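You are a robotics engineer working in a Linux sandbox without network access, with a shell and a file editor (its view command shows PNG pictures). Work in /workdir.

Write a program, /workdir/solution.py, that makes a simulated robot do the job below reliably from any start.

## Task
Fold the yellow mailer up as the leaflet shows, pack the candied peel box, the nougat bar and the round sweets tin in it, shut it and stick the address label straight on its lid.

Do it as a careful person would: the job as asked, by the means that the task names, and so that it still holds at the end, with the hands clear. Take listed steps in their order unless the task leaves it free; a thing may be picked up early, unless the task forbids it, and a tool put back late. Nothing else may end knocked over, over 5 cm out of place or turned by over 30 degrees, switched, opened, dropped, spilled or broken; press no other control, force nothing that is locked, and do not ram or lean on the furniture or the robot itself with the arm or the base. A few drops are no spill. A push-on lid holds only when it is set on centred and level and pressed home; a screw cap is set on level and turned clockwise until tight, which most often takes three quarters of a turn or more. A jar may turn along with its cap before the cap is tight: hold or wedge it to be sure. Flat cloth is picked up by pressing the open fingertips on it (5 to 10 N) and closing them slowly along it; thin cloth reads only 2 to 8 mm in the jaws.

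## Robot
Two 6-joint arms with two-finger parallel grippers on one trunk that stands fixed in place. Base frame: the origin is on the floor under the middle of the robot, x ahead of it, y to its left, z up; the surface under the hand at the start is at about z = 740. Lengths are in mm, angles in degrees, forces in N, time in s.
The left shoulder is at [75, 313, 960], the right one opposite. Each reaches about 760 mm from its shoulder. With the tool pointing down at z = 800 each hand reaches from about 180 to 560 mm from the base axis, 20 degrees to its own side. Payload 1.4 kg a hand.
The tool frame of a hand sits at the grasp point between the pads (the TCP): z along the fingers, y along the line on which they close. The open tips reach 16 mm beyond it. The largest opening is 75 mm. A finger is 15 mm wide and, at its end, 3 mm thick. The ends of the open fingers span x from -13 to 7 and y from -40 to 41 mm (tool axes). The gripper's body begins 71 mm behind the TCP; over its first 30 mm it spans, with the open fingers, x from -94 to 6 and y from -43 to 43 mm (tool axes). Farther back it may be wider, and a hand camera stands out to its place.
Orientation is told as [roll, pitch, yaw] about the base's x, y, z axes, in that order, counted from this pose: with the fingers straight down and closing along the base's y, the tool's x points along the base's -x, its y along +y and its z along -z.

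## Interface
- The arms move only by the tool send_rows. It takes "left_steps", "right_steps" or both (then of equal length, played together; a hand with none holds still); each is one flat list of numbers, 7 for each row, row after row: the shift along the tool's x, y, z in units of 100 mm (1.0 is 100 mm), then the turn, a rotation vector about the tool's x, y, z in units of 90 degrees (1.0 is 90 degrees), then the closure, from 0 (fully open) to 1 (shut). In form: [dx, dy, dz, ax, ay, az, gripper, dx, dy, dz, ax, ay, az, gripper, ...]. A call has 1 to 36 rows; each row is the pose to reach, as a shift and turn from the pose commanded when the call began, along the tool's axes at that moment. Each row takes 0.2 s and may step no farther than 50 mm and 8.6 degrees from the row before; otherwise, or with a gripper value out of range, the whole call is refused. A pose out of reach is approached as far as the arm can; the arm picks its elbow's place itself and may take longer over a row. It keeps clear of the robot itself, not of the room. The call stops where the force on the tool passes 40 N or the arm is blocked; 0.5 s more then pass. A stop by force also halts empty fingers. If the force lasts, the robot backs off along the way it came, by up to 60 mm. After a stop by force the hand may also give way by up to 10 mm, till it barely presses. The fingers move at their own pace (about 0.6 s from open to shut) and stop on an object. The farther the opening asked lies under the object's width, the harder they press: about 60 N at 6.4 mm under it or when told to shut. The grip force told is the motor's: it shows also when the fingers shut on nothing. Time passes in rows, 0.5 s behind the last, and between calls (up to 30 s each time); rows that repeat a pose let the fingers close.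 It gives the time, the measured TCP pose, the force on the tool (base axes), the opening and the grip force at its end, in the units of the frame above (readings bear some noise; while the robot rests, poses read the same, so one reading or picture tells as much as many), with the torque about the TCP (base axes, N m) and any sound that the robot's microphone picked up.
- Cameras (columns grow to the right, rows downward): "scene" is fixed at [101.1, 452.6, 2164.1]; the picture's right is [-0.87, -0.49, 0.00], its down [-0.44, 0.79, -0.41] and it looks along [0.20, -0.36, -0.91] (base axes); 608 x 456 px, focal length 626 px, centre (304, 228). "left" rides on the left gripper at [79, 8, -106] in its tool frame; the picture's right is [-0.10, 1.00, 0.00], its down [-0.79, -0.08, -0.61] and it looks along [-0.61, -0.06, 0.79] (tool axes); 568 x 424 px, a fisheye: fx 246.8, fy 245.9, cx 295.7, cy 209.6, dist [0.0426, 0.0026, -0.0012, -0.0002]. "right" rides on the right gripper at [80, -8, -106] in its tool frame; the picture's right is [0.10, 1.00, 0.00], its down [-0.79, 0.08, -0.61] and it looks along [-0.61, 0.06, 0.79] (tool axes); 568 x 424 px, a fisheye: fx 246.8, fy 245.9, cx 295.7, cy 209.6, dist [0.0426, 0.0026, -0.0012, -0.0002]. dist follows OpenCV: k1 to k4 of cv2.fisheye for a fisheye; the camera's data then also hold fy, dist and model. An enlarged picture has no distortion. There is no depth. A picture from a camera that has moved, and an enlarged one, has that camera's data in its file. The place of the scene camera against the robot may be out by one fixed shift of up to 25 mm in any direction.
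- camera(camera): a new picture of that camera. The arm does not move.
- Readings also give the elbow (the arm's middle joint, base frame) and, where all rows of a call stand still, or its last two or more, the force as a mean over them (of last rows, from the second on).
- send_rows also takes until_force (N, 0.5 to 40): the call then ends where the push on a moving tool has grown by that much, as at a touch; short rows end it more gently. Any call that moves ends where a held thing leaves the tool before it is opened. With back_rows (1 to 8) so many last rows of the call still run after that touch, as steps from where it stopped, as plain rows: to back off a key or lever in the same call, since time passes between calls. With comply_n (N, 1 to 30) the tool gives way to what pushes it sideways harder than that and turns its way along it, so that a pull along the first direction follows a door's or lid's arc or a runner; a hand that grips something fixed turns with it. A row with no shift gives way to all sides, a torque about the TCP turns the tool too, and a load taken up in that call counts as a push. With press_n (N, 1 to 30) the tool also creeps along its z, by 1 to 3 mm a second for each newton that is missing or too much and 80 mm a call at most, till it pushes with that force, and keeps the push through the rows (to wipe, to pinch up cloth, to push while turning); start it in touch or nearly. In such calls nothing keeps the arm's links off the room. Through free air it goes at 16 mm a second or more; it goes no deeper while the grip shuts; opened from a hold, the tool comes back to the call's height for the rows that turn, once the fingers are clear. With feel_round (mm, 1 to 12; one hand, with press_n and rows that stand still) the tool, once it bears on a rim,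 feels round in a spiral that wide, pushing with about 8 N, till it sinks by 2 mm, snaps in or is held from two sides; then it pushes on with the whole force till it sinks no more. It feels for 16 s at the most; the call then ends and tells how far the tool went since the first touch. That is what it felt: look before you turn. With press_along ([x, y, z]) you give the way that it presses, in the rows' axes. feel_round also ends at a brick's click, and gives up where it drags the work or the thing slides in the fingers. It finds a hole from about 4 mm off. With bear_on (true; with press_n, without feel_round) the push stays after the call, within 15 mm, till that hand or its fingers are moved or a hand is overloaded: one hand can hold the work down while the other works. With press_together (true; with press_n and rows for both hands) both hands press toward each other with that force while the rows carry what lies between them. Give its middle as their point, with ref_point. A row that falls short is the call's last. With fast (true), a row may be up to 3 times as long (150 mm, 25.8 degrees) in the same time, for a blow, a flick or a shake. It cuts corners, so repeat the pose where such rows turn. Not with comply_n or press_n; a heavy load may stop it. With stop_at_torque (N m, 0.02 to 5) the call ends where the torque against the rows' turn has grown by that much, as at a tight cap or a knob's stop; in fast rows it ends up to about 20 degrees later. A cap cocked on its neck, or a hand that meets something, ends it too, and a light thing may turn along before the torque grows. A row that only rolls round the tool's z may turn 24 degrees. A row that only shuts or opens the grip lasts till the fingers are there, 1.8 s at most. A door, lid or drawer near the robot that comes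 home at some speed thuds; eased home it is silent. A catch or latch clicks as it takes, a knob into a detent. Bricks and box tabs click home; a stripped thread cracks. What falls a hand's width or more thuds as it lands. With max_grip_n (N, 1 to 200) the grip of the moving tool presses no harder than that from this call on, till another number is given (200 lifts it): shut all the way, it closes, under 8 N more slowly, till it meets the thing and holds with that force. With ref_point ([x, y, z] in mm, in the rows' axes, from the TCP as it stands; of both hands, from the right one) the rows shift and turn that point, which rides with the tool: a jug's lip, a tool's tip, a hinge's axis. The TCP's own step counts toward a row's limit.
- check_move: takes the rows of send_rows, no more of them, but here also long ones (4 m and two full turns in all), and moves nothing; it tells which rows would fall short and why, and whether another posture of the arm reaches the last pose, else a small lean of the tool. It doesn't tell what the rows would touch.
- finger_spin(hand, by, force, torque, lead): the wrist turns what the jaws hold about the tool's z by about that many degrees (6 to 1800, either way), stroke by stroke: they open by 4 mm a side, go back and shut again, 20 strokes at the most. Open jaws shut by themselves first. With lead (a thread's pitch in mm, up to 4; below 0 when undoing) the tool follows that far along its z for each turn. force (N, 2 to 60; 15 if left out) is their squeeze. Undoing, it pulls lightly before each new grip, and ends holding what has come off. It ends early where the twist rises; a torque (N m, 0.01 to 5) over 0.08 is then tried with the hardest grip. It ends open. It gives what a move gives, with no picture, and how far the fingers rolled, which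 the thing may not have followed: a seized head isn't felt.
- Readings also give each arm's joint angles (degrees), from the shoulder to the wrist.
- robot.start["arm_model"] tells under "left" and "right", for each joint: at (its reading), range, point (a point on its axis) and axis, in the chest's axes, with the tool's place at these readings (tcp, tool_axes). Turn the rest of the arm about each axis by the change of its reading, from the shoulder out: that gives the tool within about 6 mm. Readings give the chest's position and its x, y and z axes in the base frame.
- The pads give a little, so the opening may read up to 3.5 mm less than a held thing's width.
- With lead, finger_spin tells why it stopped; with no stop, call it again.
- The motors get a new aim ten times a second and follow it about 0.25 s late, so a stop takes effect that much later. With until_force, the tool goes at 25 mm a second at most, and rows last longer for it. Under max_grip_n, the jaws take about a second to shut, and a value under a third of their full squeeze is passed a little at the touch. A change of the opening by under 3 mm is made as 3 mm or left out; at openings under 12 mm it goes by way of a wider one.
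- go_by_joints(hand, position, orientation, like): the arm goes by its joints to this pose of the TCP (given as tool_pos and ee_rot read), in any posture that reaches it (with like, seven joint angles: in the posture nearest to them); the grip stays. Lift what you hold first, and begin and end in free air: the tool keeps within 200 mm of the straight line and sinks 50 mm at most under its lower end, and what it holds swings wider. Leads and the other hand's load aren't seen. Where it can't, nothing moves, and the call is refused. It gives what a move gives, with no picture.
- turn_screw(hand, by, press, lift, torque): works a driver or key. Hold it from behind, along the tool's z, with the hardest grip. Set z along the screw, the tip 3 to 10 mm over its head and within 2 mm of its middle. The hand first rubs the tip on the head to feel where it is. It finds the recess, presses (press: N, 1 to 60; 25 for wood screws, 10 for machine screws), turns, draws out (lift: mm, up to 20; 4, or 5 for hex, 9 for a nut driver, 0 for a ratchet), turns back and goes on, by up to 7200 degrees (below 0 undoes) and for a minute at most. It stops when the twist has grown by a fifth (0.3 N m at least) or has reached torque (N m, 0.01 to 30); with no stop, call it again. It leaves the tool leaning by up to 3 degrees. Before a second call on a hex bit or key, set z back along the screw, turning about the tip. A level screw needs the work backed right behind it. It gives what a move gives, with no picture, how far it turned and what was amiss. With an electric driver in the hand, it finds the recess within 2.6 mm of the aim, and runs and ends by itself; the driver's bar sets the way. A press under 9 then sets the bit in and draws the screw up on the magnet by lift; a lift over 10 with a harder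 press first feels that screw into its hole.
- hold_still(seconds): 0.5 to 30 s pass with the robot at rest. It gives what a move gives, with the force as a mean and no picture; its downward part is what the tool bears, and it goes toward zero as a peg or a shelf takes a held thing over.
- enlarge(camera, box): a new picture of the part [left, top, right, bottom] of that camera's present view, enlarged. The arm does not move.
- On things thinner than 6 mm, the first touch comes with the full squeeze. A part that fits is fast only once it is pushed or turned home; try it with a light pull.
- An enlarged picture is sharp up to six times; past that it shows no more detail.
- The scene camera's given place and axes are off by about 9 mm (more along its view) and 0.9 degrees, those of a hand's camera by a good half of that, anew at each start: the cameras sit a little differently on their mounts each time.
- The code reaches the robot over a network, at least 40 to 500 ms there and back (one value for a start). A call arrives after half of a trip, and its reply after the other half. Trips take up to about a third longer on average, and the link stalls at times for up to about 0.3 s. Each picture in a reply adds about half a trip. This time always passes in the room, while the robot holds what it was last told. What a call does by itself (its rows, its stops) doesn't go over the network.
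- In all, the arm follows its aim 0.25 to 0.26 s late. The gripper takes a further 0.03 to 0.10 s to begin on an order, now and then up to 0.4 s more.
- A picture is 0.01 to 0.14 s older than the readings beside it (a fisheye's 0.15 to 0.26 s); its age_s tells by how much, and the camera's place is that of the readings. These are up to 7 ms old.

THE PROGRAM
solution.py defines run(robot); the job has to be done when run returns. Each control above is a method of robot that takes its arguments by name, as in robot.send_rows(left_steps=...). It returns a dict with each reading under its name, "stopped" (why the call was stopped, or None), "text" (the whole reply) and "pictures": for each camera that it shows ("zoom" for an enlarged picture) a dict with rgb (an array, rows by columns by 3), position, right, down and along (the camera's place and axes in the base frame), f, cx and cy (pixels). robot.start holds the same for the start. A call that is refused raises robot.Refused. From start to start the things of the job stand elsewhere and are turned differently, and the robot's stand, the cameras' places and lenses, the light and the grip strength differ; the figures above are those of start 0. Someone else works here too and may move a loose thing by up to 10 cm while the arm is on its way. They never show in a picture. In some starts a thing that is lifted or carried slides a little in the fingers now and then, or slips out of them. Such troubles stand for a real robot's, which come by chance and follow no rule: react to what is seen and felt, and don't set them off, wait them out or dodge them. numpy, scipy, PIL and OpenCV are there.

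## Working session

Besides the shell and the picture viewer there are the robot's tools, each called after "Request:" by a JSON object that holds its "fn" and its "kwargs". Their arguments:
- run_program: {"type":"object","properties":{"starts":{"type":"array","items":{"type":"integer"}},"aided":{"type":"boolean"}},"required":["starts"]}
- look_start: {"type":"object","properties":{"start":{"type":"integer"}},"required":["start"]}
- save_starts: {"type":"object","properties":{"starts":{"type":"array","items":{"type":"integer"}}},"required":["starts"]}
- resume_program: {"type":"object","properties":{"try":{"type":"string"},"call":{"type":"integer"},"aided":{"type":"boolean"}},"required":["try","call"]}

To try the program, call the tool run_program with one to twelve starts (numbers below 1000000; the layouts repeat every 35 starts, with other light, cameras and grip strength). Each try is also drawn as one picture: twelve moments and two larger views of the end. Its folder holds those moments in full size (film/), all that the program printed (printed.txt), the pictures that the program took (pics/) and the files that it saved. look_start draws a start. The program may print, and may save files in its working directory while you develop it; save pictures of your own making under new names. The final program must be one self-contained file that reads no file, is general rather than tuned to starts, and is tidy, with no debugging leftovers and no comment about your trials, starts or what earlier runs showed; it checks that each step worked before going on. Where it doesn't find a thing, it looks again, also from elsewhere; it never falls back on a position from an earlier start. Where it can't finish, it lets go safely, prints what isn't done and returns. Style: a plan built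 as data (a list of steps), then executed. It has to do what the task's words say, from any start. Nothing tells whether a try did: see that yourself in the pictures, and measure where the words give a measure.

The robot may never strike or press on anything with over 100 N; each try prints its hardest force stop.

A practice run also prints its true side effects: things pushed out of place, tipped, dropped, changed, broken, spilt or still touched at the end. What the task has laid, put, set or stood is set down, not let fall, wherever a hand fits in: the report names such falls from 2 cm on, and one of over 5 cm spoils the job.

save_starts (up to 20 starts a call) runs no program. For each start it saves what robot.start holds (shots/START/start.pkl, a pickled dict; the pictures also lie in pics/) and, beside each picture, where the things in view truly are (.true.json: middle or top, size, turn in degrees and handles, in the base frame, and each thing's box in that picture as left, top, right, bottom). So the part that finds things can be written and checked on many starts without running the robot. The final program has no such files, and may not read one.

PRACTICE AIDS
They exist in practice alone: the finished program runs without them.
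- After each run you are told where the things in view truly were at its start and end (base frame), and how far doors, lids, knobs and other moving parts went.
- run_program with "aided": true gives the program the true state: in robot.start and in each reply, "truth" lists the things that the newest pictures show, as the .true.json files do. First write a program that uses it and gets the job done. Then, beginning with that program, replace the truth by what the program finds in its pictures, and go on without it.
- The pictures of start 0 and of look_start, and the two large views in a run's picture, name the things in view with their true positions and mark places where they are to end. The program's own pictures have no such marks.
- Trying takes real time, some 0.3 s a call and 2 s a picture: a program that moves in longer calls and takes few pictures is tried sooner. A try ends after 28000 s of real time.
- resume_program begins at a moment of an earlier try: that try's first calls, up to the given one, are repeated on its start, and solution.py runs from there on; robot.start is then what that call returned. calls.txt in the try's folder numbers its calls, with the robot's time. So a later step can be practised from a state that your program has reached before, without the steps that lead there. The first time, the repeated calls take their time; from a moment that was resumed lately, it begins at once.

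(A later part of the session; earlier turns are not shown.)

```bash
cd /workdir && cat dev/steps.py dev/harness.py
```

```text
from label import *

NAME = {1: 'r', -1: 'l'}


def calibrate_arms(rig):
    survey(rig)
    log('misfit', rig.debug['misfit'], len(rig.debug['tips']))
    rig.mailer = Mailer(rig.box)
    rig.split = colour_split(rig.zoom(apply(rig.box, BLANK), 14), rig.mailer)
    return True


def measure_room(rig):
    """The room for folding lies between the board and the label's feeder, and as far back as the flat mailer reaches now."""
    board, label = find(rig, BOARD, -1), find(rig, LABEL, 1)
    park(rig, 1, -1)
    rig.left = apply(board, np.c_[BOARD.patches[1][1], np.zeros(4)])[:, 1].min()
    rig.right = apply(label, [(u, v, 0) for u in FEEDER[:, 0] for v in FEEDER[:, 1]])[:, 1].max()
    rig.far = apply(rig.box, BLANK)[:, 0].max()
    log('room', rig.left, rig.right, rig.far)
    return True


def within(value, low, high):
    return np.clip(value, low, high) if low < high else (low + high) / 2


def place_blank(rig, left, right, nearest):
    """Have the flat mailer lie square, with this much room to the left and right of its middle."""
    x, low, high = max(min(rig.far - 301, 344), nearest), rig.right + right, rig.left - left
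    y = within(within(-10, rig.right + 305, rig.left - 280), low + 10, high - 10)
    for _ in range(4):
        state = see(rig)
        if -7 < state['x'] - x < 16 and low < state['y'] < high and abs(state['y'] - y) < 40 and abs(state['yaw'] + 90) < 6:
            return
        slide_blank(rig, flat_pose(x, y, -90), max(rig.far, x + 301))
    raise Trouble('the flat mailer does not slide to its place')


def raise_flap(rig, name, room, *how):
    place_blank(rig, *room)
    held = peel(rig, *how)
    return see(rig, **{name: (15, 16)}, **({'base': (8, 9)} if name == 'B' else {}))[name] > 6 and held


def raise_back_wall(rig):
    hold_flap(rig, 1)
    fold_back_wall(rig, -1)
    leave(rig, 1)
    park(rig, 1, -1)
    rig.mailer.state['base'] = 0
    return see(rig, B=(75, 30), lid=(0, 10))['B'] > 70


def make_room(rig):
    push_away(rig, 400)
    park(rig, 1, -1)
    return see(rig, B=(None, 6), lid=(None, 4))['x'] > 385


def raise_front_wall(rig):
    side = 1 if rig.box[1, 3] > 30 else -1
    hold_flap(rig, -side)
    fold_front_wall(rig, side, max(rig.mailer.state['F'] - 2, 8))
    leave(rig, -side)
    park(rig, 1, -1)
    return see(rig, F=(78, 30), B=(None, 10))['F'] > 70


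def fold_first_ears(rig):
    hold_base(rig, 1)
    fold_ear(rig, -1, -1)
    fold_ear(rig, -1, 1)
    leave(rig, -1, 50, 90)
    see(rig, F=(72, 15), B=(62, 20), lfe=(88, 25), lbe=(85, 25))
    set_upright(rig, -1)
    see(rig, F=(84, 10), B=(80, 10))
    return True


def lock_first_side(rig):
    clicks = rig.clicks + 2
    roll_side(rig, -1)
    pinch_wall(rig, -1)
    press_wall(rig, -1, 14)
    let_go_base(rig, 1)
    for _ in range(2):
        set_upright(rig, 1, 3)
        if lock_wall(rig, -1, clicks):
            break
        press_wall(rig, -1, 14)
    else:
        raise Trouble('the tabs of a side wall did not click into the base')
    rig.mailer.state.update(lO=90, lT=90, lI=90, lfe=90, lbe=90, F=89, B=89)
    grip_wall(rig, -1)
    park(rig, 1)
    see(rig, B=(89, 3))
    drag(rig, -1, flat_pose(400, max(rig.right + 330, 10), -90))
    see(rig, B=(89, 3))
    return True


def fold_second_ears(rig):
    fold_ear(rig, 1, -1)
    fold_ear(rig, 1, 1)
    park(rig, 1)
    see(rig, F=(88, 4), B=(88, 4), rfe=(88, 25), rbe=(85, 25))
    return True


def lock_second_side(rig):
    clicks = rig.clicks + 2
    roll_side(rig, 1)
    pinch_wall(rig, 1)
    if not lock_wall(rig, 1, clicks):
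        raise Trouble('the tabs of a side wall did not click into the base')
    rig.mailer.state.update(rO=90, rT=90, rI=90, rfe=90, rbe=90, F=90, B=90)
    let_go_wall(rig, 1)
    park(rig, 1)
    drag(rig, -1, flat_pose(392, 15, -90))
    let_go_wall(rig, -1)
    park(rig, -1)
    see(rig, B=(90, 2), lid=(0, 5), lW=(0, 15), rW=(0, 15))
    return True


def fold_lid_flaps(rig):
    hold_lid(rig, -1)
    fold_tuck(rig, 1)
    fold_wing(rig, 1)
    hold_front(rig, 1)
    let_go_lid(rig, -1)
    fold_wing(rig, -1)
    let_go_front(rig, 1)
    park(rig, 1, -1)
    see(rig, lid=(0, 10), tuck=(89, 25), lW=(90, 25), rW=(90, 25))
    return True


def close_lid(rig):
    hold_wall_top(rig, 1)
    tip_lid(rig, -1)
    shut_lid(rig, -1)
    go(rig, 1, [wall_top_pose(1, 77), moved(wall_top_pose(1, 110), 40)])
    park(rig, 1, -1)
    rig.mailer.state.update(tuck=90, lW=90, rW=90)
    if see(rig, lid=(80, 35))['lid'] < 75:
        raise Trouble('the lid did not stay shut')
    return True


PLAN = [
    ('calibrate the arms on the flat mailer', calibrate_arms),
    ('find room for folding', measure_room),
    ('lift the left side flap', raise_flap, 'lI', (256, 246, 330), [-1], (168.5, 0), (1, 0), (0, -1), 8, 16),
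    ('lift the right side flap', raise_flap, 'rI', (230, 281, 330), [1], (168.5, 0), (1, 0), (0, -1), 8, 16),
    ('lift the front wall', raise_flap, 'F', (230, 246, 344), [1, -1], (45, -56), (0, -1), (1, 0), 11, 18),
    ('lift the back wall', raise_flap, 'B', (260, 250, 322), [1, -1], (108, 52), (0, 1), (1, 0), 15, 24),
    ('fold the back wall up', raise_back_wall),
    ('make room at the front wall', make_room),
    ('fold the front wall up', raise_front_wall),
    ('fold the left ears in', fold_first_ears),
    ('roll and lock the left side wall', lock_first_side),
    ('fold the right ears in', fold_second_ears),
    ('roll and lock the right side wall', lock_second_side),
    ('pack the round sweets tin', pack, SWEETS_TIN),
    ('pack the candied peel box', pack, PEEL_BOX),
    ('pack the nougat bar', pack, NOUGAT_BAR),
    ("fold the lid's wings and tuck flap in", fold_lid_flaps),
    ('shut the lid', close_lid),
    ('lay the address label on the lid', stick_label),
    ('press the label down', press_label),
]
"""Dev only: logs calls, saves the rig's state after each step so a try can be resumed."""
import pickle, os, glob, time, traceback, numpy as np
np.set_printoptions(suppress=True, linewidth=220, precision=1)
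LOG = None
def log(*a):
    print(*a, file=LOG, flush=True)
SHORT = {'front wall':'F','back wall':'B','right front ear':'rfe','left front ear':'lfe','right back ear':'rbe','left back ear':'lbe','right outer wall':'rO','left outer wall':'lO',
 'right wall top':'rT','left wall top':'lT','right inner wall':'rI','left inner wall':'lI','right lid wing':'rW','left lid wing':'lW'}
def angles(truth):
    out = []
    for t in truth or []:
        n = t['name'].replace('yellow mailer ', '')
        if 'now' in t and abs(t['now']) > 1.6: out.append(f"{SHORT.get(n, n)}={t['now']:.{int(abs(t['now'])<10)}f}")
        if t['name'] == 'yellow mailer': out.append(f"box={t['centre'][0]:.0f},{t['centre'][1]:.0f},{t['yaw']:.0f},t{t['tilt']}")
    return ' '.join(sorted(out))
class Spy:
    def __init__(s, robot, n=0):
        s._r, s.n, s.start, s.Refused, s.truth, s.t = robot, n, robot.start, robot.Refused, robot.start.get('truth'), 0
    def __getattr__(s, name):
        f = getattr(s._r, name)
        def call(**kw):
            s.n += 1
            r = f(**kw)
            s.truth = r.get('truth', s.truth); s.t = r.get('time_s', s.t)
            extra = [l for l in r['text'].split('\n') if not l.startswith(('time_s', 'left_', 'right_', 'chest', 'left joints', 'right joints', 'taken')) and 'times; it has' not in l and not l.startswith(('stops so far', 'stopped in row'))]
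            if extra or r['stopped']: log(f'   !{s.n} {name}', r['stopped'], extra)
            return r
        return call
def start(robot, Rig, state=None):
    global LOG
    LOG = open('log.txt', 'w')
    if state:
        run, n = state
        rig = pickle.load(open(glob.glob(f'/workdir/runs/{run}*/state_{n}.pkl')[0], 'rb'))
        rig.robot = Spy(robot, n); rig.__dict__.setdefault('clicks', 0)
        for a in rig.arm.values(): a.__dict__.setdefault('point', np.array([0, 0, 16.])); a.__dict__.setdefault('gap', 75 * (1 - a.__dict__.get('grip', 0)))
    else:
        rig = Rig(Spy(robot))
    return rig
def save(rig, name=''):
    spy = rig.robot; rig.robot = None; reply = rig.reply
    rig.reply = {k: v for k, v in reply.items() if k not in ('pictures', 'truth')}
    rig.view = rig.votes = None
    pickle.dump(rig, open(f'state_{spy.n}.pkl', 'wb')); rig.robot = spy
    log(f'== {name} call {spy.n} t={spy.t}', angles(spy.truth))
def note(rig, name='', hands=('left', 'right')):
    B = np.linalg.inv(rig.box); s = ''
    for h in hands:
        a = rig.arm[h]; p = B @ a.pose; g = B @ a.goal; tip = (p[:3, :3] @ a.point + p[:3, 3]).round(); lean = np.degrees(np.arctan2(-p[:2, 2], -p[2, 2]))
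        V = lambda x: ','.join(f'{k:.0f}' for k in x)
        s += f" {h[0]}:({V(tip)}) e({V(tip - (g[:3, 3] + g[:3, :3] @ a.point))}) L({V(lean)}) w{a.width:.1f} f{np.linalg.norm(rig.reply[h + '_force']):.0f}"
    log(f'{rig.robot.n} {name}{s} |', angles(rig.robot.truth), true_thing(rig, rig.watch) if getattr(rig, 'watch', None) else '')
DATA = []
def record(rig):
    r = rig.reply
    DATA.append({h: dict(told=a.told.copy(), q=a.q.copy(), F=r.get(h + '_mean force', r[h + '_force']), M=r[h + '_wrist_torque']) for h, a in rig.arm.items()})
    pickle.dump(DATA, open('data.pkl', 'wb'))
def snap(rig, name, half=200, centre=(0, 40, 40), hands=()):
    import cv2
    from kin import apply
    c = np.array(centre); 
    v = rig.zoom(apply(rig.box, [c + [a * half, b * half * .8, 0] for a in (-1, 1) for b in (-1, 1)]), 0)
    ims = [v.rgb] + [cv2.resize(rig.look(h).rgb, (611, 456)) for h in hands]
    im = np.ascontiguousarray(np.hstack(ims)[:, :, ::-1]); cv2.putText(im, f'{rig.robot.n} {name}', (5, 18), 0, .6, (255, 255, 255), 2)
    cv2.imwrite(f'snap_{rig.robot.n:04d}.png', im)
    note(rig, name)
def overlay(rig, name='', hands=()):
    import cv2
    v, m = rig.view, rig.mailer
    im = np.ascontiguousarray(v.rgb[:, :, ::-1]).copy()
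    for c in m.corners(m.state, v.pose[:3, 3]): cv2.polylines(im, [np.round(v.project(c) * 16).astype(np.int32)], True, (255, 60, 0), 1, cv2.LINE_AA, 4)
    im = np.hstack([cv2.resize(im, (608, 456))] + [cv2.resize(rig.look(h).rgb[:, :, ::-1], (611, 456)) for h in hands])
    cv2.putText(im, f'{rig.robot.n} {name}', (5, 18), 0, .6, (255, 255, 255), 2)
    cv2.imwrite(f'snap_{rig.robot.n:04d}.png', im)
def seen(rig, name='', pic=True, hands=(), **spans):
    from mailer import locate
    t = time.process_time(); q = locate(rig, **spans); s = rig.mailer.state
    log(f'{rig.robot.n} SEE {name} {q} {time.process_time()-t:.1f}s', ' '.join(f'{k}={s[k]:.1f}' for k in ['x', 'y', 'yaw', *spans]), '|', angles(rig.robot.truth))
    if pic: overlay(rig, name, hands)
def attach(rig):
    from mailer import Mailer, colour_split
    from kin import apply
    rig.mailer = Mailer(rig.box)
    rig.split = colour_split(rig.zoom(np.vstack(rig.mailer.corners(rig.mailer.state)), 14), rig.mailer); log('split', rig.split)

def note_sight(rig, spans, share):
    s = rig.mailer.state
    log(f'{rig.robot.n} SEE {share:.2f}', ' '.join(f'{k}={s[k]:.0f}' for k in ['x', 'y', 'yaw', *spans]), '|', angles(rig.robot.truth))
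    v = rig.view; pickle.dump((dict(rgb=v.rgb, pose=v.pose, f=v.f, centre=v.centre, dist=v.dist), dict(s), spans, rig.split, rig.robot.truth), open(f'see_{rig.robot.n:04d}.pkl', 'wb'))
def true_thing(rig, name):
    return ' '.join(f"{t['centre'][0]:.0f},{t['centre'][1]:.0f},{t['foot_top_z'][0]:.0f}-{t['foot_top_z'][1]:.0f},y{t['yaw']:.0f},t{t['tilt']}" for t in rig.robot.truth or [] if t['name'].endswith(name) and 'foot_top_z' in t)
def note_thing(rig, what, thing, pose, likeness):
    rig.watch = thing.name
    log(f'{rig.robot.n} THING {what} {thing.name[-6:]} {likeness:.2f}', ','.join(f'{x:.0f}' for x in (*pose[:3, 3], np.degrees(np.arctan2(pose[1, 0], pose[0, 0])))), '|', true_thing(rig, thing.name))
def execute(robot, Rig, PLAN, state=None, stop=99, tries=2, before=None):
    rig = start(robot, Rig, state); rig.__dict__.setdefault('done', 0)
    try:
        if before: before(rig)
        for k in range(rig.done, min(len(PLAN), stop)):
            what, step, *args = PLAN[k]
            for n in range(tries):
                if step(rig, *args): break
                log('FAILED', k, what)
            else:
                print('gave up', k, what); return
            rig.done = k + 1; rig.watch = None; save(rig, f'{k} {what}')
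        print('all done')
    except Exception as e:
        log('FAILED', rig.done, traceback.format_exc()); print('stopped', rig.done, repr(e)[:100])
    return rig
```

```bash
cd /workdir && cat dev/ctl.py
```

```text
from vis import *
import re
from collections import namedtuple

HANDS = ('left', 'right')
STIFFNESS = np.radians([80, 80, 80, 10, 10, 10.])      # N m a degree
FRICTION = np.array([0.3, 1.0, 0.65, 0.75, 0.6, 0.55])    # degrees by which each joint trails its order


OPEN = 75.
Way = namedtuple('Way', 'pose force gap', defaults=((0, 0, 0), None))     # where to be, how to push there, the jaws' opening


class Trouble(Exception):
    """A step that can't be carried on."""


def gravity(hand, q):
    """Torque (N m) that the arm's own weight puts on each joint."""
    P, A, T = arm_frames(hand, q)
    masses = [(1.4, (P[1] + P[2]) / 2, 1), (1.0, (P[2] + P[3]) / 2, 2), (0.4, (P[3] + P[4]) / 2, 3), (0.35, P[4], 4),
              (0.65, apply(T, [-35, 0, -95]), 5)]
    return np.array([sum(9.81e-3 * m * ((c - P[j])[0] * A[j, 1] - (c - P[j])[1] * A[j, 0]) for m, c, k in masses if k >= j)
                     for j in range(6)])


def between(A, B, t):
    d = untwist(inv(A) @ B)
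    return A @ twist(d * t)


def distance(A, B):
    d = untwist(inv(A) @ B)
    return np.linalg.norm(d[:3]), np.linalg.norm(d[3:])


TIP = np.array([0, 0, 16.])
BULK = np.array([(87, 0, -117, 26), (-44, 0, -166, 55), (-44, 0, -110, 32), *[(x, y, -64, 10) for x in (-90, 0) for y in (-55, 55)]])   # balls round a hand
DECK = np.array([(40, 0, 872), (120, 410, 22)])       # its middle and half its size


def hand_balls(gap):
    """Balls that stand for a hand with this opening, all but its fingertips."""
    edges = [(x, side * (gap + thick) / 2, z, thick / 2) for side in (-1, 1)
             for x, z, thick in ((2, -12, 8), (-31, -12, 8), (-1, -32, 15), (-52, -34, 15), (-5, -52, 25), (-45, -56, 25), (-85, -58, 25))]
    return np.vstack([BULK, edges])


def clearance(T, gap, frame, low, high):
    """How far a hand at this pose keeps from a block with these corners in that frame."""
    balls = hand_balls(gap)
    at = apply(inv(frame) @ T, balls[:, :3])
    return float(np.min(np.linalg.norm(np.maximum(np.maximum(low - at, at - high), 0), axis=1) - balls[:, 3]))


class Arm:
    """One arm: what it reads, where its tool truly is, and what it was last told."""

    def __init__(self, hand, reply):
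        self.hand = hand
        self.offset, self.flex, self.play = np.zeros(6), np.array([0, .1, .1, .8, .8, 0]), 0.25
        self.mount = np.eye(4)
        self.heading = np.zeros(6)
        self.slack, self.q = 0., None
        self.read(reply)
        self.force, self.gap, self.point = np.zeros(3), OPEN, TIP
        self.restart()

    def read(self, reply):
        self.reading = rigid(rpy2R(reply[self.hand + '_ee_rot']), reply[self.hand + '_tool_pos'])
        self.width = reply[self.hand + '_grip_width']
        q = np.delete(reply[self.hand + '_joint angles'], 2)
        fine = arm_joints(self.hand, self.reading)
        q = fine if fine is not None and np.abs(fine - q).max() < 0.3 else q
        if self.q is not None:
            self.slack = float(np.clip(self.slack + (q[0] - self.q[0]) / 0.25, -1, 1))
        self.q = q

    def restart(self):
        """After a call that was cut short, the motors aim at where the arm stands."""
        self.force, self.heading = np.zeros(3), np.zeros(6)
        self.told, self.goal = self.reading.copy(), self.pose
        self.ordered = self.aimed = self.q.copy()

    def error(self, q, slack):
        """True joint angles less the read ones, in free air."""
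        return self.offset + self.flex * gravity(self.hand, q) - np.eye(6)[0] * self.play * slack

    def torque(self, q, force):
        """What each joint has to give (N m) for this push of the tool."""
        P, A, T = arm_frames(self.hand, q)
        return np.sum(np.cross(apply(T, self.point) - P, force) * A, 1) * 1e-3

    @property
    def softness(self):
        """How far the tool gives to a push, in mm a newton."""
        levers = np.array([self.torque(self.q, way) for way in np.eye(3)])
        return np.radians(levers * (1 / STIFFNESS + self.flex)) @ levers.T * 1e3

    @property
    def lag(self):
        return apply(self.goal, self.point) - apply(self.pose, self.point)

    @property
    def pose(self):
        return arm_frames(self.hand, self.q + self.error(self.q, self.slack) - self.flex * self.torque(self.q, self.force))[2]

    @property
    def tip(self):
        return apply(self.pose, TIP)

    def margin(self, T):
        """What is left at a true pose to the nearest joint limit (degrees) or to the robot's deck (mm)."""
        q = arm_joints(self.hand, T)
        if q is None:
            return -99.
        parts = np.vstack([apply(T, BULK[:, :3]), arm_frames(self.hand, q)[0][3]])
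        deck = np.linalg.norm(np.maximum(np.abs(parts - DECK[0]) - DECK[1], 0), axis=1) - np.r_[BULK[:, 3], 45]
        q = q - self.offset
        return float(min(*(np.minimum(q - LIMITS[:, 0], LIMITS[:, 1] - q) - [0, 0, 16, 0, 0, 0]), *deck))

    def orders(self, ways):
        """Poses to tell the motors, so that the tool passes these true poses and pushes with these forces."""
        out, at, heading, slack = [], self.q.copy(), self.heading.copy(), self.slack
        for T, force, _ in ways:
            true = arm_joints(self.hand, T)
            if true is None:
                raise Trouble(f'the {self.hand} arm is too short for its path')
            q = true - self.error(true, slack)
            if abs(q[0] - at[0]) > 0.3:
                slack = np.sign(q[0] - at[0])
                q = true - self.error(true, slack)
            moved = np.abs(q - at) > 0.12
            heading = np.where(moved, np.sign(q - at), heading)
            at = np.where(moved, q, at)
            give = self.torque(true, force) * (1 / STIFFNESS + self.flex)
            order = np.clip(q + heading * FRICTION + give, LIMITS[:, 0] + 4, LIMITS[:, 1] - 4)
            out.append(arm_frames(self.hand, order)[2])
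        self.heading, self.aimed, self.ordered = heading, q, order
        return out


class Rig:
    """Both arms and the cameras."""

    def __init__(self, robot):
        self.robot, self.reply = robot, robot.start
        self.arm = {h: Arm(h, robot.start) for h in HANDS}
        self.scene = View(robot.start['pictures']['scene'])
        self.clicks = 0

    def take(self, reply):
        self.reply = reply
        self.clicks += sum(line.count('click') for line in reply['text'].splitlines() if line.startswith('heard'))
        for arm in self.arm.values():
            arm.read(reply)

    def wait(self, seconds):
        self.take(self.robot.hold_still(seconds=seconds))

    def move(self, speed=150., settle=0, options=None, again=3, **paths):
        """Take the tools through waypoints (one, or a list): each a true pose, or a Way."""
        dense = {}
        for h, path in paths.items():
            arm = self.arm[h]
            ways = [Way(arm.goal, arm.force, arm.gap)]
            for way in path if isinstance(path, list) else [path]:
                way = way if isinstance(way, Way) else Way(way)
                ways.append(way._replace(force=np.array(way.force, float), gap=ways[-1].gap if way.gap is None else way.gap))
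            if ways[1].gap > arm.width > arm.gap:
                ways[0] = ways[0]._replace(gap=arm.width)
            costs = [max(d / speed, a / min(speed / 3, 32), np.linalg.norm(p.force - q.force) / 20, abs(p.gap - q.gap) / 100) / 0.2
                     for p, q in zip(ways, ways[1:]) for d, a in [distance(p.pose, q.pose)]]
            dense[h] = (ways, np.r_[0, np.cumsum(np.maximum(costs, 1e-6))])
        count = max(int(np.ceil(marks[-1] - 1e-3)) for _, marks in dense.values()) or 1
        rows = {}
        for h, (ways, marks) in dense.items():
            rows[h] = []
            for t in np.interp(np.linspace(0, marks[-1], count + 1)[1:], marks, np.arange(len(ways))):
                k = min(int(t), len(ways) - 2)
                p, q, t = ways[k], ways[k + 1], t - k
                gap = p.gap + t * (q.gap - p.gap)
                rows[h].append(Way(between(p.pose, q.pose, t), p.force + t * (q.force - p.force), q.gap if gap < 12 else gap))
        rest = self.play(rows, settle, options or {})
        if rest and again > 0:
            blocked = 'passed its limit' in self.why
            self.move(min(speed, 100) / 2 if blocked else speed, settle, options, again - (3 if blocked else 1), **rest)
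        elif rest:
            raise Trouble('a hand met something in its way')

    def play(self, rows, settle, options):
        """Send the rows; where a stop on force cuts them short, tell which are left."""
        told = {h: self.arm[h].orders(ways) for h, ways in rows.items()}
        last, steps = {h: self.arm[h].told for h in rows}, []
        for k in range(len(next(iter(rows.values())))):
            n = max(int(max(d / 48, a / 8.3)) + 1 for d, a in (distance(last[h], told[h][k]) for h in rows))
            steps += [{h: (between(last[h], told[h][k], (i + 1) / n), rows[h][k].gap, k) for h in rows} for i in range(n)]
            last = {h: told[h][k] for h in rows}
        steps += [steps[-1]] * settle
        for h, ways in rows.items():
            self.arm[h].goal, self.arm[h].force, self.arm[h].gap = ways[-1]
        for first in range(0, len(steps), 36):
            part = steps[first:first + 36]
            self.take(self.robot.send_rows(**options, **{
                h + '_steps': [float(x) for step in part for x in (*untwist(inv(self.arm[h].told) @ step[h][0]) / [100, 100, 100, 90, 90, 90],
                                                                   np.clip(1 - step[h][1] / OPEN, 0, 1))] for h in rows}))
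            for h in rows:
                self.arm[h].told = part[-1][h][0]
            short = [h for h in HANDS if self.reply['stopped'] or f'{h} hand out of reach' in self.reply['text']]
            holding = {h: Way(a.goal, a.force) for h, a in self.arm.items() if h in short and h not in rows and a.force.any()}
            for h in short:
                self.arm[h].restart()
            why = self.reply['stopped'] or ''
            row = re.search(r'row (\d+).*(passed its limit|left the tool)', why)
            if holding:
                self.move(30, again=0, **holding)
            self.why = why
            if short:
                return row and {h: rows[h][part[max(int(row[1]) - 2, 0)][h][2]:] for h in rows}

    def trim(self, hand, gain=1.):
        """In free air and at rest: learn what the motors were truly told from where the arm has got to."""
        arm = self.arm[hand]
        arm.told = arm_frames(hand, arm.ordered + gain * (arm.q - arm.aimed))[2]

    def reach(self, speed=150., within=1.5, **paths):
        """Move through free air, and correct till the fingertips are there."""
        self.move(speed, 2, **paths)
        paths = {h: self.arm[h].goal for h in paths}
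        for _ in range(3):
            misses = {h: np.linalg.norm(self.arm[h].tip - apply(T, TIP)) for h, T in paths.items()}
            if max(misses.values()) > max(within, 25):
                raise Trouble('a hand met something in its way')
            for h in paths:
                self.trim(h)
            paths = {h: T for h, T in paths.items() if misses[h] > within or distance(self.arm[h].pose, T)[1] > max(within, 1.5)}
            if not paths:
                return
            self.move(speed, 1, **paths)

    def route(self, hand, *poses):
        """Poses on the way through these ones, with the joints turning evenly between them."""
        joints = [arm_joints(hand, T) for T in (self.arm[hand].goal, *poses)]
        if any(q is None for q in joints):
            raise Trouble(f'the {hand} arm is too short for its path')
        return [arm_frames(hand, a + (b - a) * t)[2] for a, b in zip(joints, joints[1:]) for t in np.linspace(0, 1, 9)[1:]]

    def look(self, camera, box=None):
        """A new picture, with the camera where it truly is."""
        if box is None:
            view = View(self.robot.camera(camera=camera)['pictures'][camera])
        else:
            view = View(self.robot.enlarge(camera=camera, box=[int(x) for x in box])['pictures']['zoom'])
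        if camera == 'scene':
            view.pose = self.scene.pose.copy()
        else:
            arm = self.arm[camera]
            view.pose = arm.pose @ arm.told_mount @ arm.mount
        return view

    def zoom(self, points, margin=10):
        """The scene camera's picture of the part where these points lie."""
        px = self.scene.project(points)
        height, width = self.scene.rgb.shape[:2]
        low, high = np.clip(px.min(0) - margin, 0, [width - 40, height - 40]), np.clip(px.max(0) + margin, 40, [width, height])
        return self.look('scene', [*low, *high])


def tool_pose(tip, along, straight):
    """Tool pose with the fingertips' middle at `tip`, the fingers `along`, and their straight edge (the camera's side) toward `straight`."""
    z = np.asarray(along, float) / np.linalg.norm(along)
    x = np.asarray(straight, float) - z * (np.asarray(straight, float) @ z)
    x /= np.linalg.norm(x)
    return rigid(np.array([x, np.cross(z, x), z]).T, np.asarray(tip, float) - 16 * z)


def park_pose(hand):
    return tool_pose([230, -470 * SIDE[hand], 960], [0, 0, -1], [-1, 0, 0])


def survey_poses(arm, blank):
    """Poses from which a hand's camera sees the flat blank, with the joints well spread."""
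    s, poses = SIDE[arm.hand], []
    out = blank[:3, 3] - [60, -300 * s, TABLE]
    out /= np.linalg.norm(out)
    across = np.cross([0, 0, s], out)
    for ahead, aside, height, lean, tilt, spin in [(-70, -60, 150, 0, 0, -40), (-110, 10, 90, 35, -20, -10), (-20, -70, 80, 25, 30, 50),
                                                   (20, 0, 110, 10, 0, 0), (40, 60, 90, 40, 15, 30), (-40, 80, 100, 15, -25, -45),
                                                   (-60, 20, 70, 50, 20, -20), (-30, -30, 130, 0, -10, 80)]:
        R = rot(out, -s * tilt) @ rot(np.cross(out, [0, 0, 1]), lean) @ rot([0, 0, s], spin)
        T = tool_pose(blank[:3, 3] + ahead * out + aside * across + [0, 0, height], R @ [0, 0, -1], R @ -out)
        if arm.margin(T) > 8:
            poses.append(T)
    return poses


def calibrate(rig, blank, sights, tips):
    """Fit both arms' errors, the hand cameras' mounts and the blank's pose to what the cameras saw."""
    loads = [gravity(h, q) for h, q, _, _ in sights]
    usual = np.r_[np.zeros(6), [.1, .1, .8, .8], .25, np.zeros(6)]
    spread = np.r_[np.full(6, 2.), [.08, .15, .6, .6], .1, [4, 4, 10, .7, .7, .7]]

    def unpack(x):
        for h, part in zip(HANDS, x[3:].reshape(2, -1)):
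            arm, p = rig.arm[h], usual + spread * part
            arm.offset, arm.flex, arm.play, arm.mount = p[:6], np.r_[0, p[6:10], 0], p[10], twist(p[11:])
        return blank @ twist([x[0] * 20, x[1] * 20, 0, 0, 0, x[2] * 1.5])

    def misfits(x):
        T, out = unpack(x), []
        for (h, q, slack, camera), load in zip(sights, loads):
            arm = rig.arm[h]
            model = arm_frames(h, q + arm.offset + arm.flex * load - np.eye(6)[0] * arm.play * slack)[2]
            out.append(untwist(inv(model) @ T @ camera @ inv(arm.told_mount @ arm.mount)))
        return np.array(out)

    def errors(x):
        out = [np.ravel(misfits(x) / [1.2, 1.2, 1.2, .3, .3, .3]), x]
        for h, view, points, px in tips:
            arm = rig.arm[h]
            out.append(np.ravel(view.project(points, arm.told_mount @ arm.mount) - px) / 1.)
        return np.concatenate(out)

    x = least_squares(errors, np.zeros(3 + 2 * len(usual)), loss='soft_l1', f_scale=2., max_nfev=12).x
    return unpack(x), np.linalg.norm(misfits(x)[:, :3], axis=1)


def survey(rig):
    """Find the flat blank, and use it as a target to calibrate the arms and the cameras."""
    rig.reach(220, 30, **{h: park_pose(h) for h in HANDS})
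    view = rig.look('scene')
    blank, score = find_blank(view)
    rig.scene.pose = fit_camera(view, blank, (8, 4, 2))[0]
    view = rig.zoom(apply(blank, np.c_[OUTLINE, 0 * OUTLINE[:, 0]]))
    rig.scene.pose, misfit, seen = fit_camera(view, blank, (6, 3, 2))
    sights, tips = [], []
    for h in HANDS:
        arm, closeups = rig.arm[h], []
        for T in survey_poses(arm, blank):
            rig.move(220, 4, **{h: T})
            raw = View(rig.robot.camera(camera=h)['pictures'][h])
            arm.told_mount = inv(arm.reading) @ raw.told
            pose, misfit, seen = fit_camera(raw, blank, (40, 25, 12, 6, 3, 2))
            if seen.sum() > 70 and np.median(np.abs(misfit)) < 0.7:
                sights.append((h, arm.q.copy(), arm.slack, inv(blank) @ pose))
            if len(closeups) < 3:
                closeups.append(View(rig.robot.enlarge(camera=h, box=[206, 130, 386, 260])['pictures']['zoom']))
        close = closeups[0]
        close.pose, close.bright = arm.told_mount, np.max([c.bright for c in closeups], 0)
        found = fingertips(close, np.eye(4), arm.width)
        if found:
            tips.append((h, close, *found))
        rig.trim(h)
        rig.move(220, **{h: [between(arm.goal, park_pose(h), 0.4) + rigid(np.zeros((3, 3)), [0, 0, 40]) - np.diag([0, 0, 0, 1]), park_pose(h)]})
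    placed, misfit = calibrate(rig, blank, sights, tips)
    rig.scene.pose = placed @ inv(blank) @ rig.scene.pose
    for arm in rig.arm.values():
        arm.goal = arm.pose
    rig.box = placed
    rig.debug = dict(sights=sights, tips=[(h, a, b) for h, _, a, b in tips], misfit=misfit)


def hand_pose(tip, straight, u=0., v=0., point=TIP):
    """Tool pose with its `point` at `tip` and its body leaning by these angles toward +u and +v."""
    T = tool_pose(tip, [-np.tan(np.radians(u)), -np.tan(np.radians(v)), -1], straight)
    return T @ rigid(p=TIP - np.asarray(point))


def aim(tip, side, lean, azimuth=0., roll=0., point=TIP):
    """Tool pose with its `point` at `tip`, leaning toward that side (1: +u) and from there by `azimuth` toward +v; its camera is toward
    the robot, and `roll` turns the camera up."""
    R = rot([0, 0, side], azimuth) @ rot([0, side, 0], lean) @ rot([0, 0, -side], roll)
    return tool_pose(tip, R @ [0, 0, -1], R @ [0, -1, 0]) @ rigid(p=TIP - np.asarray(point))
```

```bash
cd /workdir && cat dev/fold.py
```

```text
from mailer import *
from harness import note, log, note_thing, note_sight, save

HAND = {1: 'right', -1: 'left'}
UP = np.array([0, 0, 1.])


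def see(rig, **guesses):
    """Look at the mailer. For each crease that has moved, give the angle that it should have, and how far off that may be."""
    state = rig.mailer.state
    angles = {name: state.get(name, 0) if angle is None else angle for name, (angle, _) in guesses.items()}
    for lost in (False, True, True):
        state.update(angles)
        if lost:
            locate(rig, 115, {})
        before = rig.mailer.pose
        share = locate(rig, 20, {name: span for name, (_, span) in guesses.items()})
        rig.box = rig.mailer.pose
        note_sight(rig, guesses, share)
        if share > 0.3 and distance(before, rig.box)[0] < 24:
            return state
    raise Trouble('the mailer is not to be seen')


def placed(rig, ways):
    """Waypoints given in the mailer's frame, in the base frame."""
    ways = [w if isinstance(w, Way) else Way(w) for w in ways]
    return [w._replace(pose=rig.box @ w.pose, force=rig.box[:3, :3] @ np.array(w.force, float)) for w in ways]


def go(rig, side, ways, speed=70, settle=0, **options):
    rig.move(speed, settle, options, **{HAND[side]: placed(rig, ways)})


def raised(T, height):
    return rigid(p=[0, 0, height]) @ T


def moved(T, u=0., v=0., z=0.):
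    return rigid(p=[u, v, z]) @ T


def travel(rig, side, poses, gap):
    rig.move(220, **{HAND[side]: [Way(P, gap=gap) for P in rig.route(HAND[side], *(rig.box @ T for T in poses))]})


def fly(rig, side, pose, gap, height=60, within=1.5, out=0, via=()):
    """Go through free air to a pose in the mailer's frame, coming in from `height` above it and `out` to the side."""
    travel(rig, side, [*via, moved(pose, side * out, 0, height)], gap)
    rig.reach(110, within, **{HAND[side]: rig.box @ pose})


def leave(rig, side, height=70, out=30):
    arm = rig.arm[HAND[side]]
    rig.move(120, **{arm.hand: [arm.goal, rigid(p=rig.box[:3, 0] * side * out + UP * height) @ arm.goal]})


def park(rig, *sides):
    rig.move(250, **{HAND[side]: rig.route(HAND[side], park_pose(HAND[side])) for side in sides})


def room(rig, side, poses):
    return min(rig.arm[HAND[side]].margin(rig.box @ T) for T in poses)


def hold_base(rig, side, force=22):
    """Press the base on the table with both fingertips."""
    arm = rig.arm[HAND[side]]
    arm.point = np.array([6, 0, 16.])
    at = lambda z: hand_pose([side * 50, 4, z], [side, 0, 0], side * 35, -7, arm.point)
    fly(rig, side, at(22), 30, 70, 2.5, 0, [moved(at(22), side * 130, -15, 90)])
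    go(rig, side, [at(1), Way(at(1), -force * UP)], 30)


def let_go_base(rig, side):
    T = inv(rig.box) @ rig.arm[HAND[side]].goal
    go(rig, side, [T, moved(T, 0, 0, 15), moved(T, side * 40, -5, 90), moved(T, side * 170, -15, 110)], 120)


def hold_flap(rig, side, v=0, force=24):
    """Press the flat side wall on the table, clear of all that the front and back walls sweep."""
    rig.arm[HAND[side]].point = TIP
    at = lambda z: aim([side * 155, v, z], side, 28)
    fly(rig, side, at(28), 0, within=2.5)
    go(rig, side, [at(3), Way(at(3), -force * UP)], 30)


def slide(rig, path, at, push):
    """Slide the mailer through these poses between the shut fingers of both hands. `at(side, off, z)` is a hand's pose `off` the
    mailer and `z` higher, and `push(side)` its push."""
    both = lambda ways: {hand: placed(rig, ways(side)) for side, hand in HAND.items()}
    for arm in rig.arm.values():
        arm.point = TIP
    rig.move(220, **{hand: [Way(P, gap=0) for P in rig.route(hand, rig.box @ at(side, 9, 90))] for side, hand in HAND.items()})
    rig.reach(110, 2.5, **both(lambda side: [at(side, 7, 18)]))
    rig.move(28, 1, **both(lambda side: [at(side, 7, 0), Way(at(side, 7, 0), push(side) * UP), Way(at(side, 0, 0), push(side))]))
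    note(rig, 'pressed')
    paths = {}
    for side, hand in HAND.items():
        poses = [T @ at(side, 0, 0) for T in (rig.box, between(rig.box, path[0], 0.2), *path)]
        ahead = np.diff([T[:3, 3] for T in poses], axis=0)
        paths[hand] = [Way(T, (T @ inv(at(side, 0, 0)))[:3, :3] @ push(side) + (0.3 - 0.6 * push(side)[2]) * d / max(np.linalg.norm(d), 2))
                       for T, d in zip(poses[1:], ahead)]
    rig.move(45, 2, **paths)
    rig.box = rig.mailer.pose = path[-1]
    for _ in range(2):
        note(rig, 'lag')
        if max(np.linalg.norm(arm.lag[:2]) for arm in rig.arm.values()) > 7:
            rig.move(45, 3, **{h: Way(a.goal, a.force + np.clip(np.linalg.solve(a.softness, a.lag * [1, 1, 0]), -3, 3) * [1, 1, 0]) for h, a in rig.arm.items()})
    note(rig, 'slid')
    rig.move(90, **both(lambda side: [at(side, 5, 1), at(side, 12, 40), at(side, 12, 100)]))
    park(rig, 1, -1)


def slide_blank(rig, target, far):
    """Slide the flat blank by two of its inner corners, so that no part of it gets farther from the robot than `far`."""
    path = [between(rig.box, target, t) for t in (0.25, 0.5, 0.75, 1)]
    path = [moved(T, min(far - apply(T, BLANK)[:, 0].max(), 0)) for T in path]
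    corner = lambda way: lambda side, off, z: hand_pose([side * (143.5 + off), way * side * (57.5 + off), z], [side, 0, 0])
    way = max((1, -1), key=lambda way: min(12, *(rig.arm[HAND[side]].margin(T @ corner(way)(side, 9, z)) for side in HAND for z in (0, 90)
                                                 for T in (rig.box, target))) - way * untwist(inv(rig.box) @ target)[5] / 100)
    slide(rig, path, corner(way), lambda side: np.array([-side * 3, -way * side * 1.5, -4]))


def peel(rig, sides, pivot, out, straight, squeeze, weight, top=55):
    """Raise a flat flap: one fingertip holds the card at the crease, the other finger's pad takes the flap's edge along.
    The places are given for the right hand; of `sides`, the hand does it that can lean farthest."""
    def pose(side, lean, z=CARD):
        way, edge = np.array([side * out[0], out[1], 0.]), np.array([side * straight[0], straight[1], 0.])
        inner = np.array([0, -(OPEN / 2 + 1.2) * np.sign(np.cross(-UP, edge) @ way), 16])
        return hand_pose([side * pivot[0], pivot[1], z], edge, *(-lean * way[:2]), inner), inner, way
    top, _, side = max((lean, min(room(rig, s, [pose(s, -2)[0], pose(s, lean)[0]]), 99), s) for s in sides for lean in range(20, top + 1, 5)
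                       if lean == 20 or room(rig, s, [pose(s, -2)[0], pose(s, lean)[0]]) > 7)
    arm, at = rig.arm[HAND[side]], lambda lean, z=CARD: pose(side, lean, z)[0]
    _, inner, way = pose(side, 0)
    push = -weight * UP - 2 * way
    arm.point = inner * [1, 0.4, 1]
    travel(rig, side, [moved(at(5, 80), *-35 * way), moved(at(0, 30), *-20 * way)], OPEN)
    rig.reach(90, 1, **{arm.hand: rig.box @ at(-2, 22)})
    go(rig, side, [Way(at(-2), -2 * UP), Way(at(-2), -0.7 * weight * UP)], 30, 1)
    note(rig, 'down', [arm.hand])
    go(rig, side, [Way(at(-2), push, 0)], 30, 4, max_grip_n=squeeze)
    arm.point = inner
    note(rig, 'shut', [arm.hand])
    top = top if arm.width > 58 else 10
    go(rig, side, [Way(at(lean), push) for lean in np.linspace(0, top, 6)], 45, 2)
    held = arm.width > 58
    note(rig, f'top {top}', [arm.hand])
    go(rig, side, [Way(at(top), push, OPEN)], 40, 2)
    go(rig, side, [at(top, 5), at(top - 3, 30), at(max(top - 15, 20), 80)], 120, max_grip_n=200)
    park(rig, side)
    return held


def polar(angle, r):
    return r * np.cos(np.radians(angle)), r * np.sin(np.radians(angle))


def back_wall_pose(side, angle):
    """The shut fingers behind the lid: at first under its far corner, and once it is upright with their tips on its face."""
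    along = np.interp(angle, [15, 50, 90, 130, 145], [178, 164, 146, 118, 102])
    behind = np.interp(angle, [15, 50, 90, 130], [40, 31, 7, 6])
    (a, b), (c, d) = polar(angle, along), polar(angle - 90, behind)
    return aim([side * np.interp(angle, [15, 35], [50, 38]), 54 + a + c + np.interp(angle, [15, 75], [17, 0]), b + d + 1.4], side,
               np.interp(angle, [15, 35, 100, 160], [42, 50, 50, 35]), np.interp(angle, [30, 75], [-30, 0]), np.interp(angle, [110, 160], [0, 50]))


def fold_back_wall(rig, side, top=147):
    arm = rig.arm[HAND[side]]
    arm.point = TIP
    at = lambda u, z: aim([side * u, 251, z], side, 40, -30)
    way = lambda a: Way(back_wall_pose(side, a), (0, *polar(a + 90, 1.5)))
    fly(rig, side, at(86, 9), 0, 110, 2.5)
    go(rig, side, [at(60, 8)], 50); note(rig, 'under', [arm.hand])
    go(rig, side, [way(a) for a in (20, 28, 35, 50, 60, 70, 80, 90, 100, 110, 120, 130, 138, top)], 80, 2); note(rig, 'top')
    rig.wait(25); note(rig, 'dwelt')
    back = [back_wall_pose(side, a) for a in (138, 125, 110, 95)]
    go(rig, side, back + [aim([side * 60, 85, 150], side, 50), aim([side * 175, 100, 170], side, 50)], 110); note(rig, 'off')


def front_wall_way(side, angle):
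    """The outer finger's pad on the front wall's edge, and from upright on its tip on the wall's face."""
    v, z = np.array([np.interp(angle, [8, 20, 40, 60, 90, 120, 150, 170], row) for row in
                     ([-126, -122, -110, -90, -57, -27, -5, 2], [2.5, 13, 35, 51, 56, 52, 32, 12])])
    gap = np.interp(angle, [110, 150], [36, 14])
    return Way(hand_pose([-side * 35, v, z], [side, 0, 0], side * 28, np.interp(angle, [0, 90], [-18, -12]), [6, side * gap / 2, 16]), gap=gap)


def fold_front_wall(rig, side, start, top=145):
    arm = rig.arm[HAND[side]]
    arm.point = np.array([6, side * 18, 16.])
    first = front_wall_way(side, start)
    fly(rig, side, rigid(p=[0, -14, 0]) @ raised(first.pose, max(6 - apply(first.pose, arm.point)[2], 0)), first.gap, 70, 2)
    note(rig, 'beside', [arm.hand])
    go(rig, side, [front_wall_way(side, a)._replace(force=(0, *polar(90 - a, 2.5)) if a > 45 else (0, 2, 1.5)) for a in (start, 40, 60, 90, 120, top) if a >= start], 50, 2); note(rig, 'top')
    rig.wait(25); note(rig, 'dwelt')
    go(rig, side, [front_wall_way(side, a) for a in (120, 90)] + [rigid(p=[0, -25, 30]) @ front_wall_way(side, 90).pose], 90); note(rig, 'off')
    leave(rig, side, 50, 60)


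def push_away(rig, x):
    """Push the blank away from the robot by the raised ends of its side walls."""
    at = lambda side, v, z: hand_pose([side * 224, v, z], [side, 0, 0])
    far = x - rig.box[0, 3]
    for hand in HANDS:
        rig.arm[hand].point = TIP
    rig.move(220, **{hand: [Way(P, gap=0) for P in rig.route(hand, rig.box @ at(side, -64, 90))] for side, hand in HAND.items()})
    rig.reach(110, 1.5, **{hand: rig.box @ at(side, -64, 7) for side, hand in HAND.items()})
    rig.move(50, 2, **{hand: placed(rig, [at(side, far - 53, 7)]) for side, hand in HAND.items()})
    rig.move(120, **{hand: placed(rig, [at(side, far - 62, 12), at(side, far - 66, 110)]) for side, hand in HAND.items()})
    rig.mailer.state['x'] = x
    rig.box = rig.mailer.pose


def ear_pose(side, end, wall, angle, off=0.):
    """The shut fingertips on the outer face of an ear that stands at this angle to its wall."""
    (c, s), (a, b) = polar(wall, 1), polar(angle, 1)
    up, inward, out = np.array([0, end * c, s]), np.array([0, -end * s, c]), np.array([side, 0, 0])
    height, radius = np.interp(angle, [100, 150], [26, 18]), np.interp(angle, [0, 50, 110, 150], [36, 31, 31, 35])
    tip = [side * 84.9, end * 54, 1.4] + height * up + radius * (a * out + b * inward) + (6.5 + off) * (b * out - a * inward)
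    turn = np.interp(angle, [0, 30, 60, 90, 120, 150], [0, 0, -12, -25, -35, -42] if end > 0 else [-5, -9, -14, -18, -18, -18])
    return aim(tip, side, 50, turn)


def fold_ear(rig, side, end, top=158):
    """Sweep an ear round with the shut fingers, far enough for it to stay square to its wall."""
    arm = rig.arm[HAND[side]]
    arm.point = TIP
    wall = rig.mailer.state['B' if end > 0 else 'F']
    at = lambda angle, off=0.: ear_pose(side, end, wall + np.interp(angle, [0, 60, 130], [3, 3, -7]), angle, off)
    push = lambda angle: 1.5 * np.array([-side * np.sin(np.radians(angle)), -end * np.cos(np.radians(angle)), 0])
    fly(rig, side, rigid(p=[side * 35, 0, 22]) @ at(0, 14), 0, 60, 4)
    rig.reach(90, 2.5, **{arm.hand: rig.box @ at(0, 14)})
    for angles in ((0, 20, 40), (60, 80), (100, 120), (140, top)):
        go(rig, side, [Way(at(a), push(a)) for a in angles], 70, 1); note(rig, f'ear {angles[-1]}', [arm.hand])
    rig.wait(2); note(rig, 'ear top', [arm.hand])
    go(rig, side, [at(a) for a in (140, 120, 100, 80)] + [aim([side * 125, end * 5, 50], side, 50, -15), aim([side * 175, 0, 85], side, 50, -5)], 110); note(rig, 'ear off', [arm.hand])


def set_upright(rig, side, force=1):
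    """Push the back and front walls upright again, after their ears have drawn them outward."""
    arm, state = rig.arm[HAND[side]], rig.mailer.state
    arm.point = TIP
    back = lambda u, v: aim([side * u, v, 100], side, 50, np.interp(v, [62, 130], [4, -16]))
    front = lambda v: hand_pose([side * 55, v, 55], [side, 0, 0], side * 28, -14)
    far = 86 + 100 / np.tan(np.radians(state['B']))
    go(rig, side, [back(205, 40), back(190, far), back(160, far)], 140)
    go(rig, side, [back(66, far), Way(back(66, far - 20), (0, -1, 0)), Way(back(66, 57), (0, -force, 0))], 70, 3); note(rig, 'B upright', [arm.hand])
    go(rig, side, [back(66, 95), back(175, 100), back(205, 90), back(205, -20)], 120); note(rig, 'off', [arm.hand])
    far = -80 - 55 / np.tan(np.radians(state['F']))
    fly(rig, side, front(far), 0, 45, 6, 90)
    go(rig, side, [Way(front(far + 15), (0, 1, 0)), Way(front(-56), (0, force, 0))], 70, 3); note(rig, 'F upright', [arm.hand])
    go(rig, side, [front(-85), moved(front(-90), side * 60, 0, 45), moved(front(-60), side * 160, 0, 45)], 120); note(rig, 'off', [arm.hand])


ROLL_PATH = [(247, 7, 20, 0), (235, 7, 20, 0), (225, 24, 28, 0), (201, 53, 40, 0), (169, 91, 45, 20), (122, 113, 48, 60), (85, 113, 48, 75), (62, 107, 48, 75),
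             (46, 96, 42, 74), (39, 75, 30, 67), (44, 52, 15, 55), (56, 36, 5, 39), (70, 29, 0, 23)]


def roll_way(side, u, z, lean, gap):
    return Way(hand_pose([side * u, -4, z], [0, -1, 0], side * lean, np.interp(u, [120, 220], [-30, -20]), [0, side * gap / 2, 16]), gap=gap)


def roll_side(rig, side):
    """Raise a side wall, roll its inner wall over the ears and pinch the tabs into their slots."""
    arm = rig.arm[HAND[side]]
    arm.point = TIP
    ways = [roll_way(side, *p) for p in ROLL_PATH]
    fly(rig, side, ways[0].pose, 0, 70, 1.5)
    steps = np.diff(np.array(ROLL_PATH)[:, :2], axis=0)
    ways = [way._replace(force=1.2 * np.array([side * d[0], 0, d[1]]) / np.linalg.norm(d)) for way, d in zip(ways[1:], steps)]
    for part in (ways[:5], ways[5:7], ways[7:9], ways[9:11], ways[11:]):
        go(rig, side, part, 60, 1); note(rig, 'roll', [arm.hand])




PALM = np.array([6, 0, -60.])


def wall_pose(side, z):
    """The jaws astride a side wall, with the edge of the palm at this height."""
    return hand_pose([side * 84.5, -41, z], [0, -1, 0], 0, -27, PALM)


def press_wall(rig, side, force, gap=None, rows=0, **options):
    go(rig, side, [Way(wall_pose(side, 77), -force * UP, gap)], 30, rows, **options)
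    note(rig, f'press {force} {gap}', [HAND[side]])


def pinch_wall(rig, side):
    """Pinch the rolled wall lightly, so that its tabs stand over their slots."""
    rig.arm[HAND[side]].point = PALM
    go(rig, side, [Way(wall_pose(side, 88), gap=15), Way(wall_pose(side, 77), -3 * UP)], 30)
    press_wall(rig, side, 3, 0, 5, max_grip_n=8)


def lock_wall(rig, side, clicks):
    """Press the pinched wall's top with the palm till the count of clicks is reached, and then home."""
    press_wall(rig, side, 29, rows=3)
    for _ in range(5):
        if rig.clicks < clicks:
            rig.wait(4); note(rig, 'wait', [HAND[side]])
    if rig.clicks >= clicks:
        press_wall(rig, side, 32, 13, 25)
    press_wall(rig, side, 3)
    return rig.clicks >= clicks


def grip_wall(rig, side, force=14):
    """From astride a locked side wall: grip it and hold the box down."""
    go(rig, side, [Way(wall_pose(side, 76), -3 * UP, 0)], 30, 5, max_grip_n=20)
    go(rig, side, [Way(wall_pose(side, 76), -force * UP)], 30)


def drag(rig, side, target):
    """Slide the box to this pose by the side wall that the hand grips."""
    go(rig, side, [wall_pose(side, 76)], 30)
    rig.box = rig.mailer.pose = target
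    rig.reach(60, 3, **{HAND[side]: rig.box @ wall_pose(side, 76)})
    go(rig, side, [Way(wall_pose(side, 76), -14 * UP)], 30, 1)


def let_go_wall(rig, side):
    go(rig, side, [wall_pose(side, 77)], 30)
    go(rig, side, [Way(wall_pose(side, 78), gap=34)], 30, 2, max_grip_n=200)
    go(rig, side, [wall_pose(side, 110), moved(wall_pose(side, 165), 0, -15)], 110)
```

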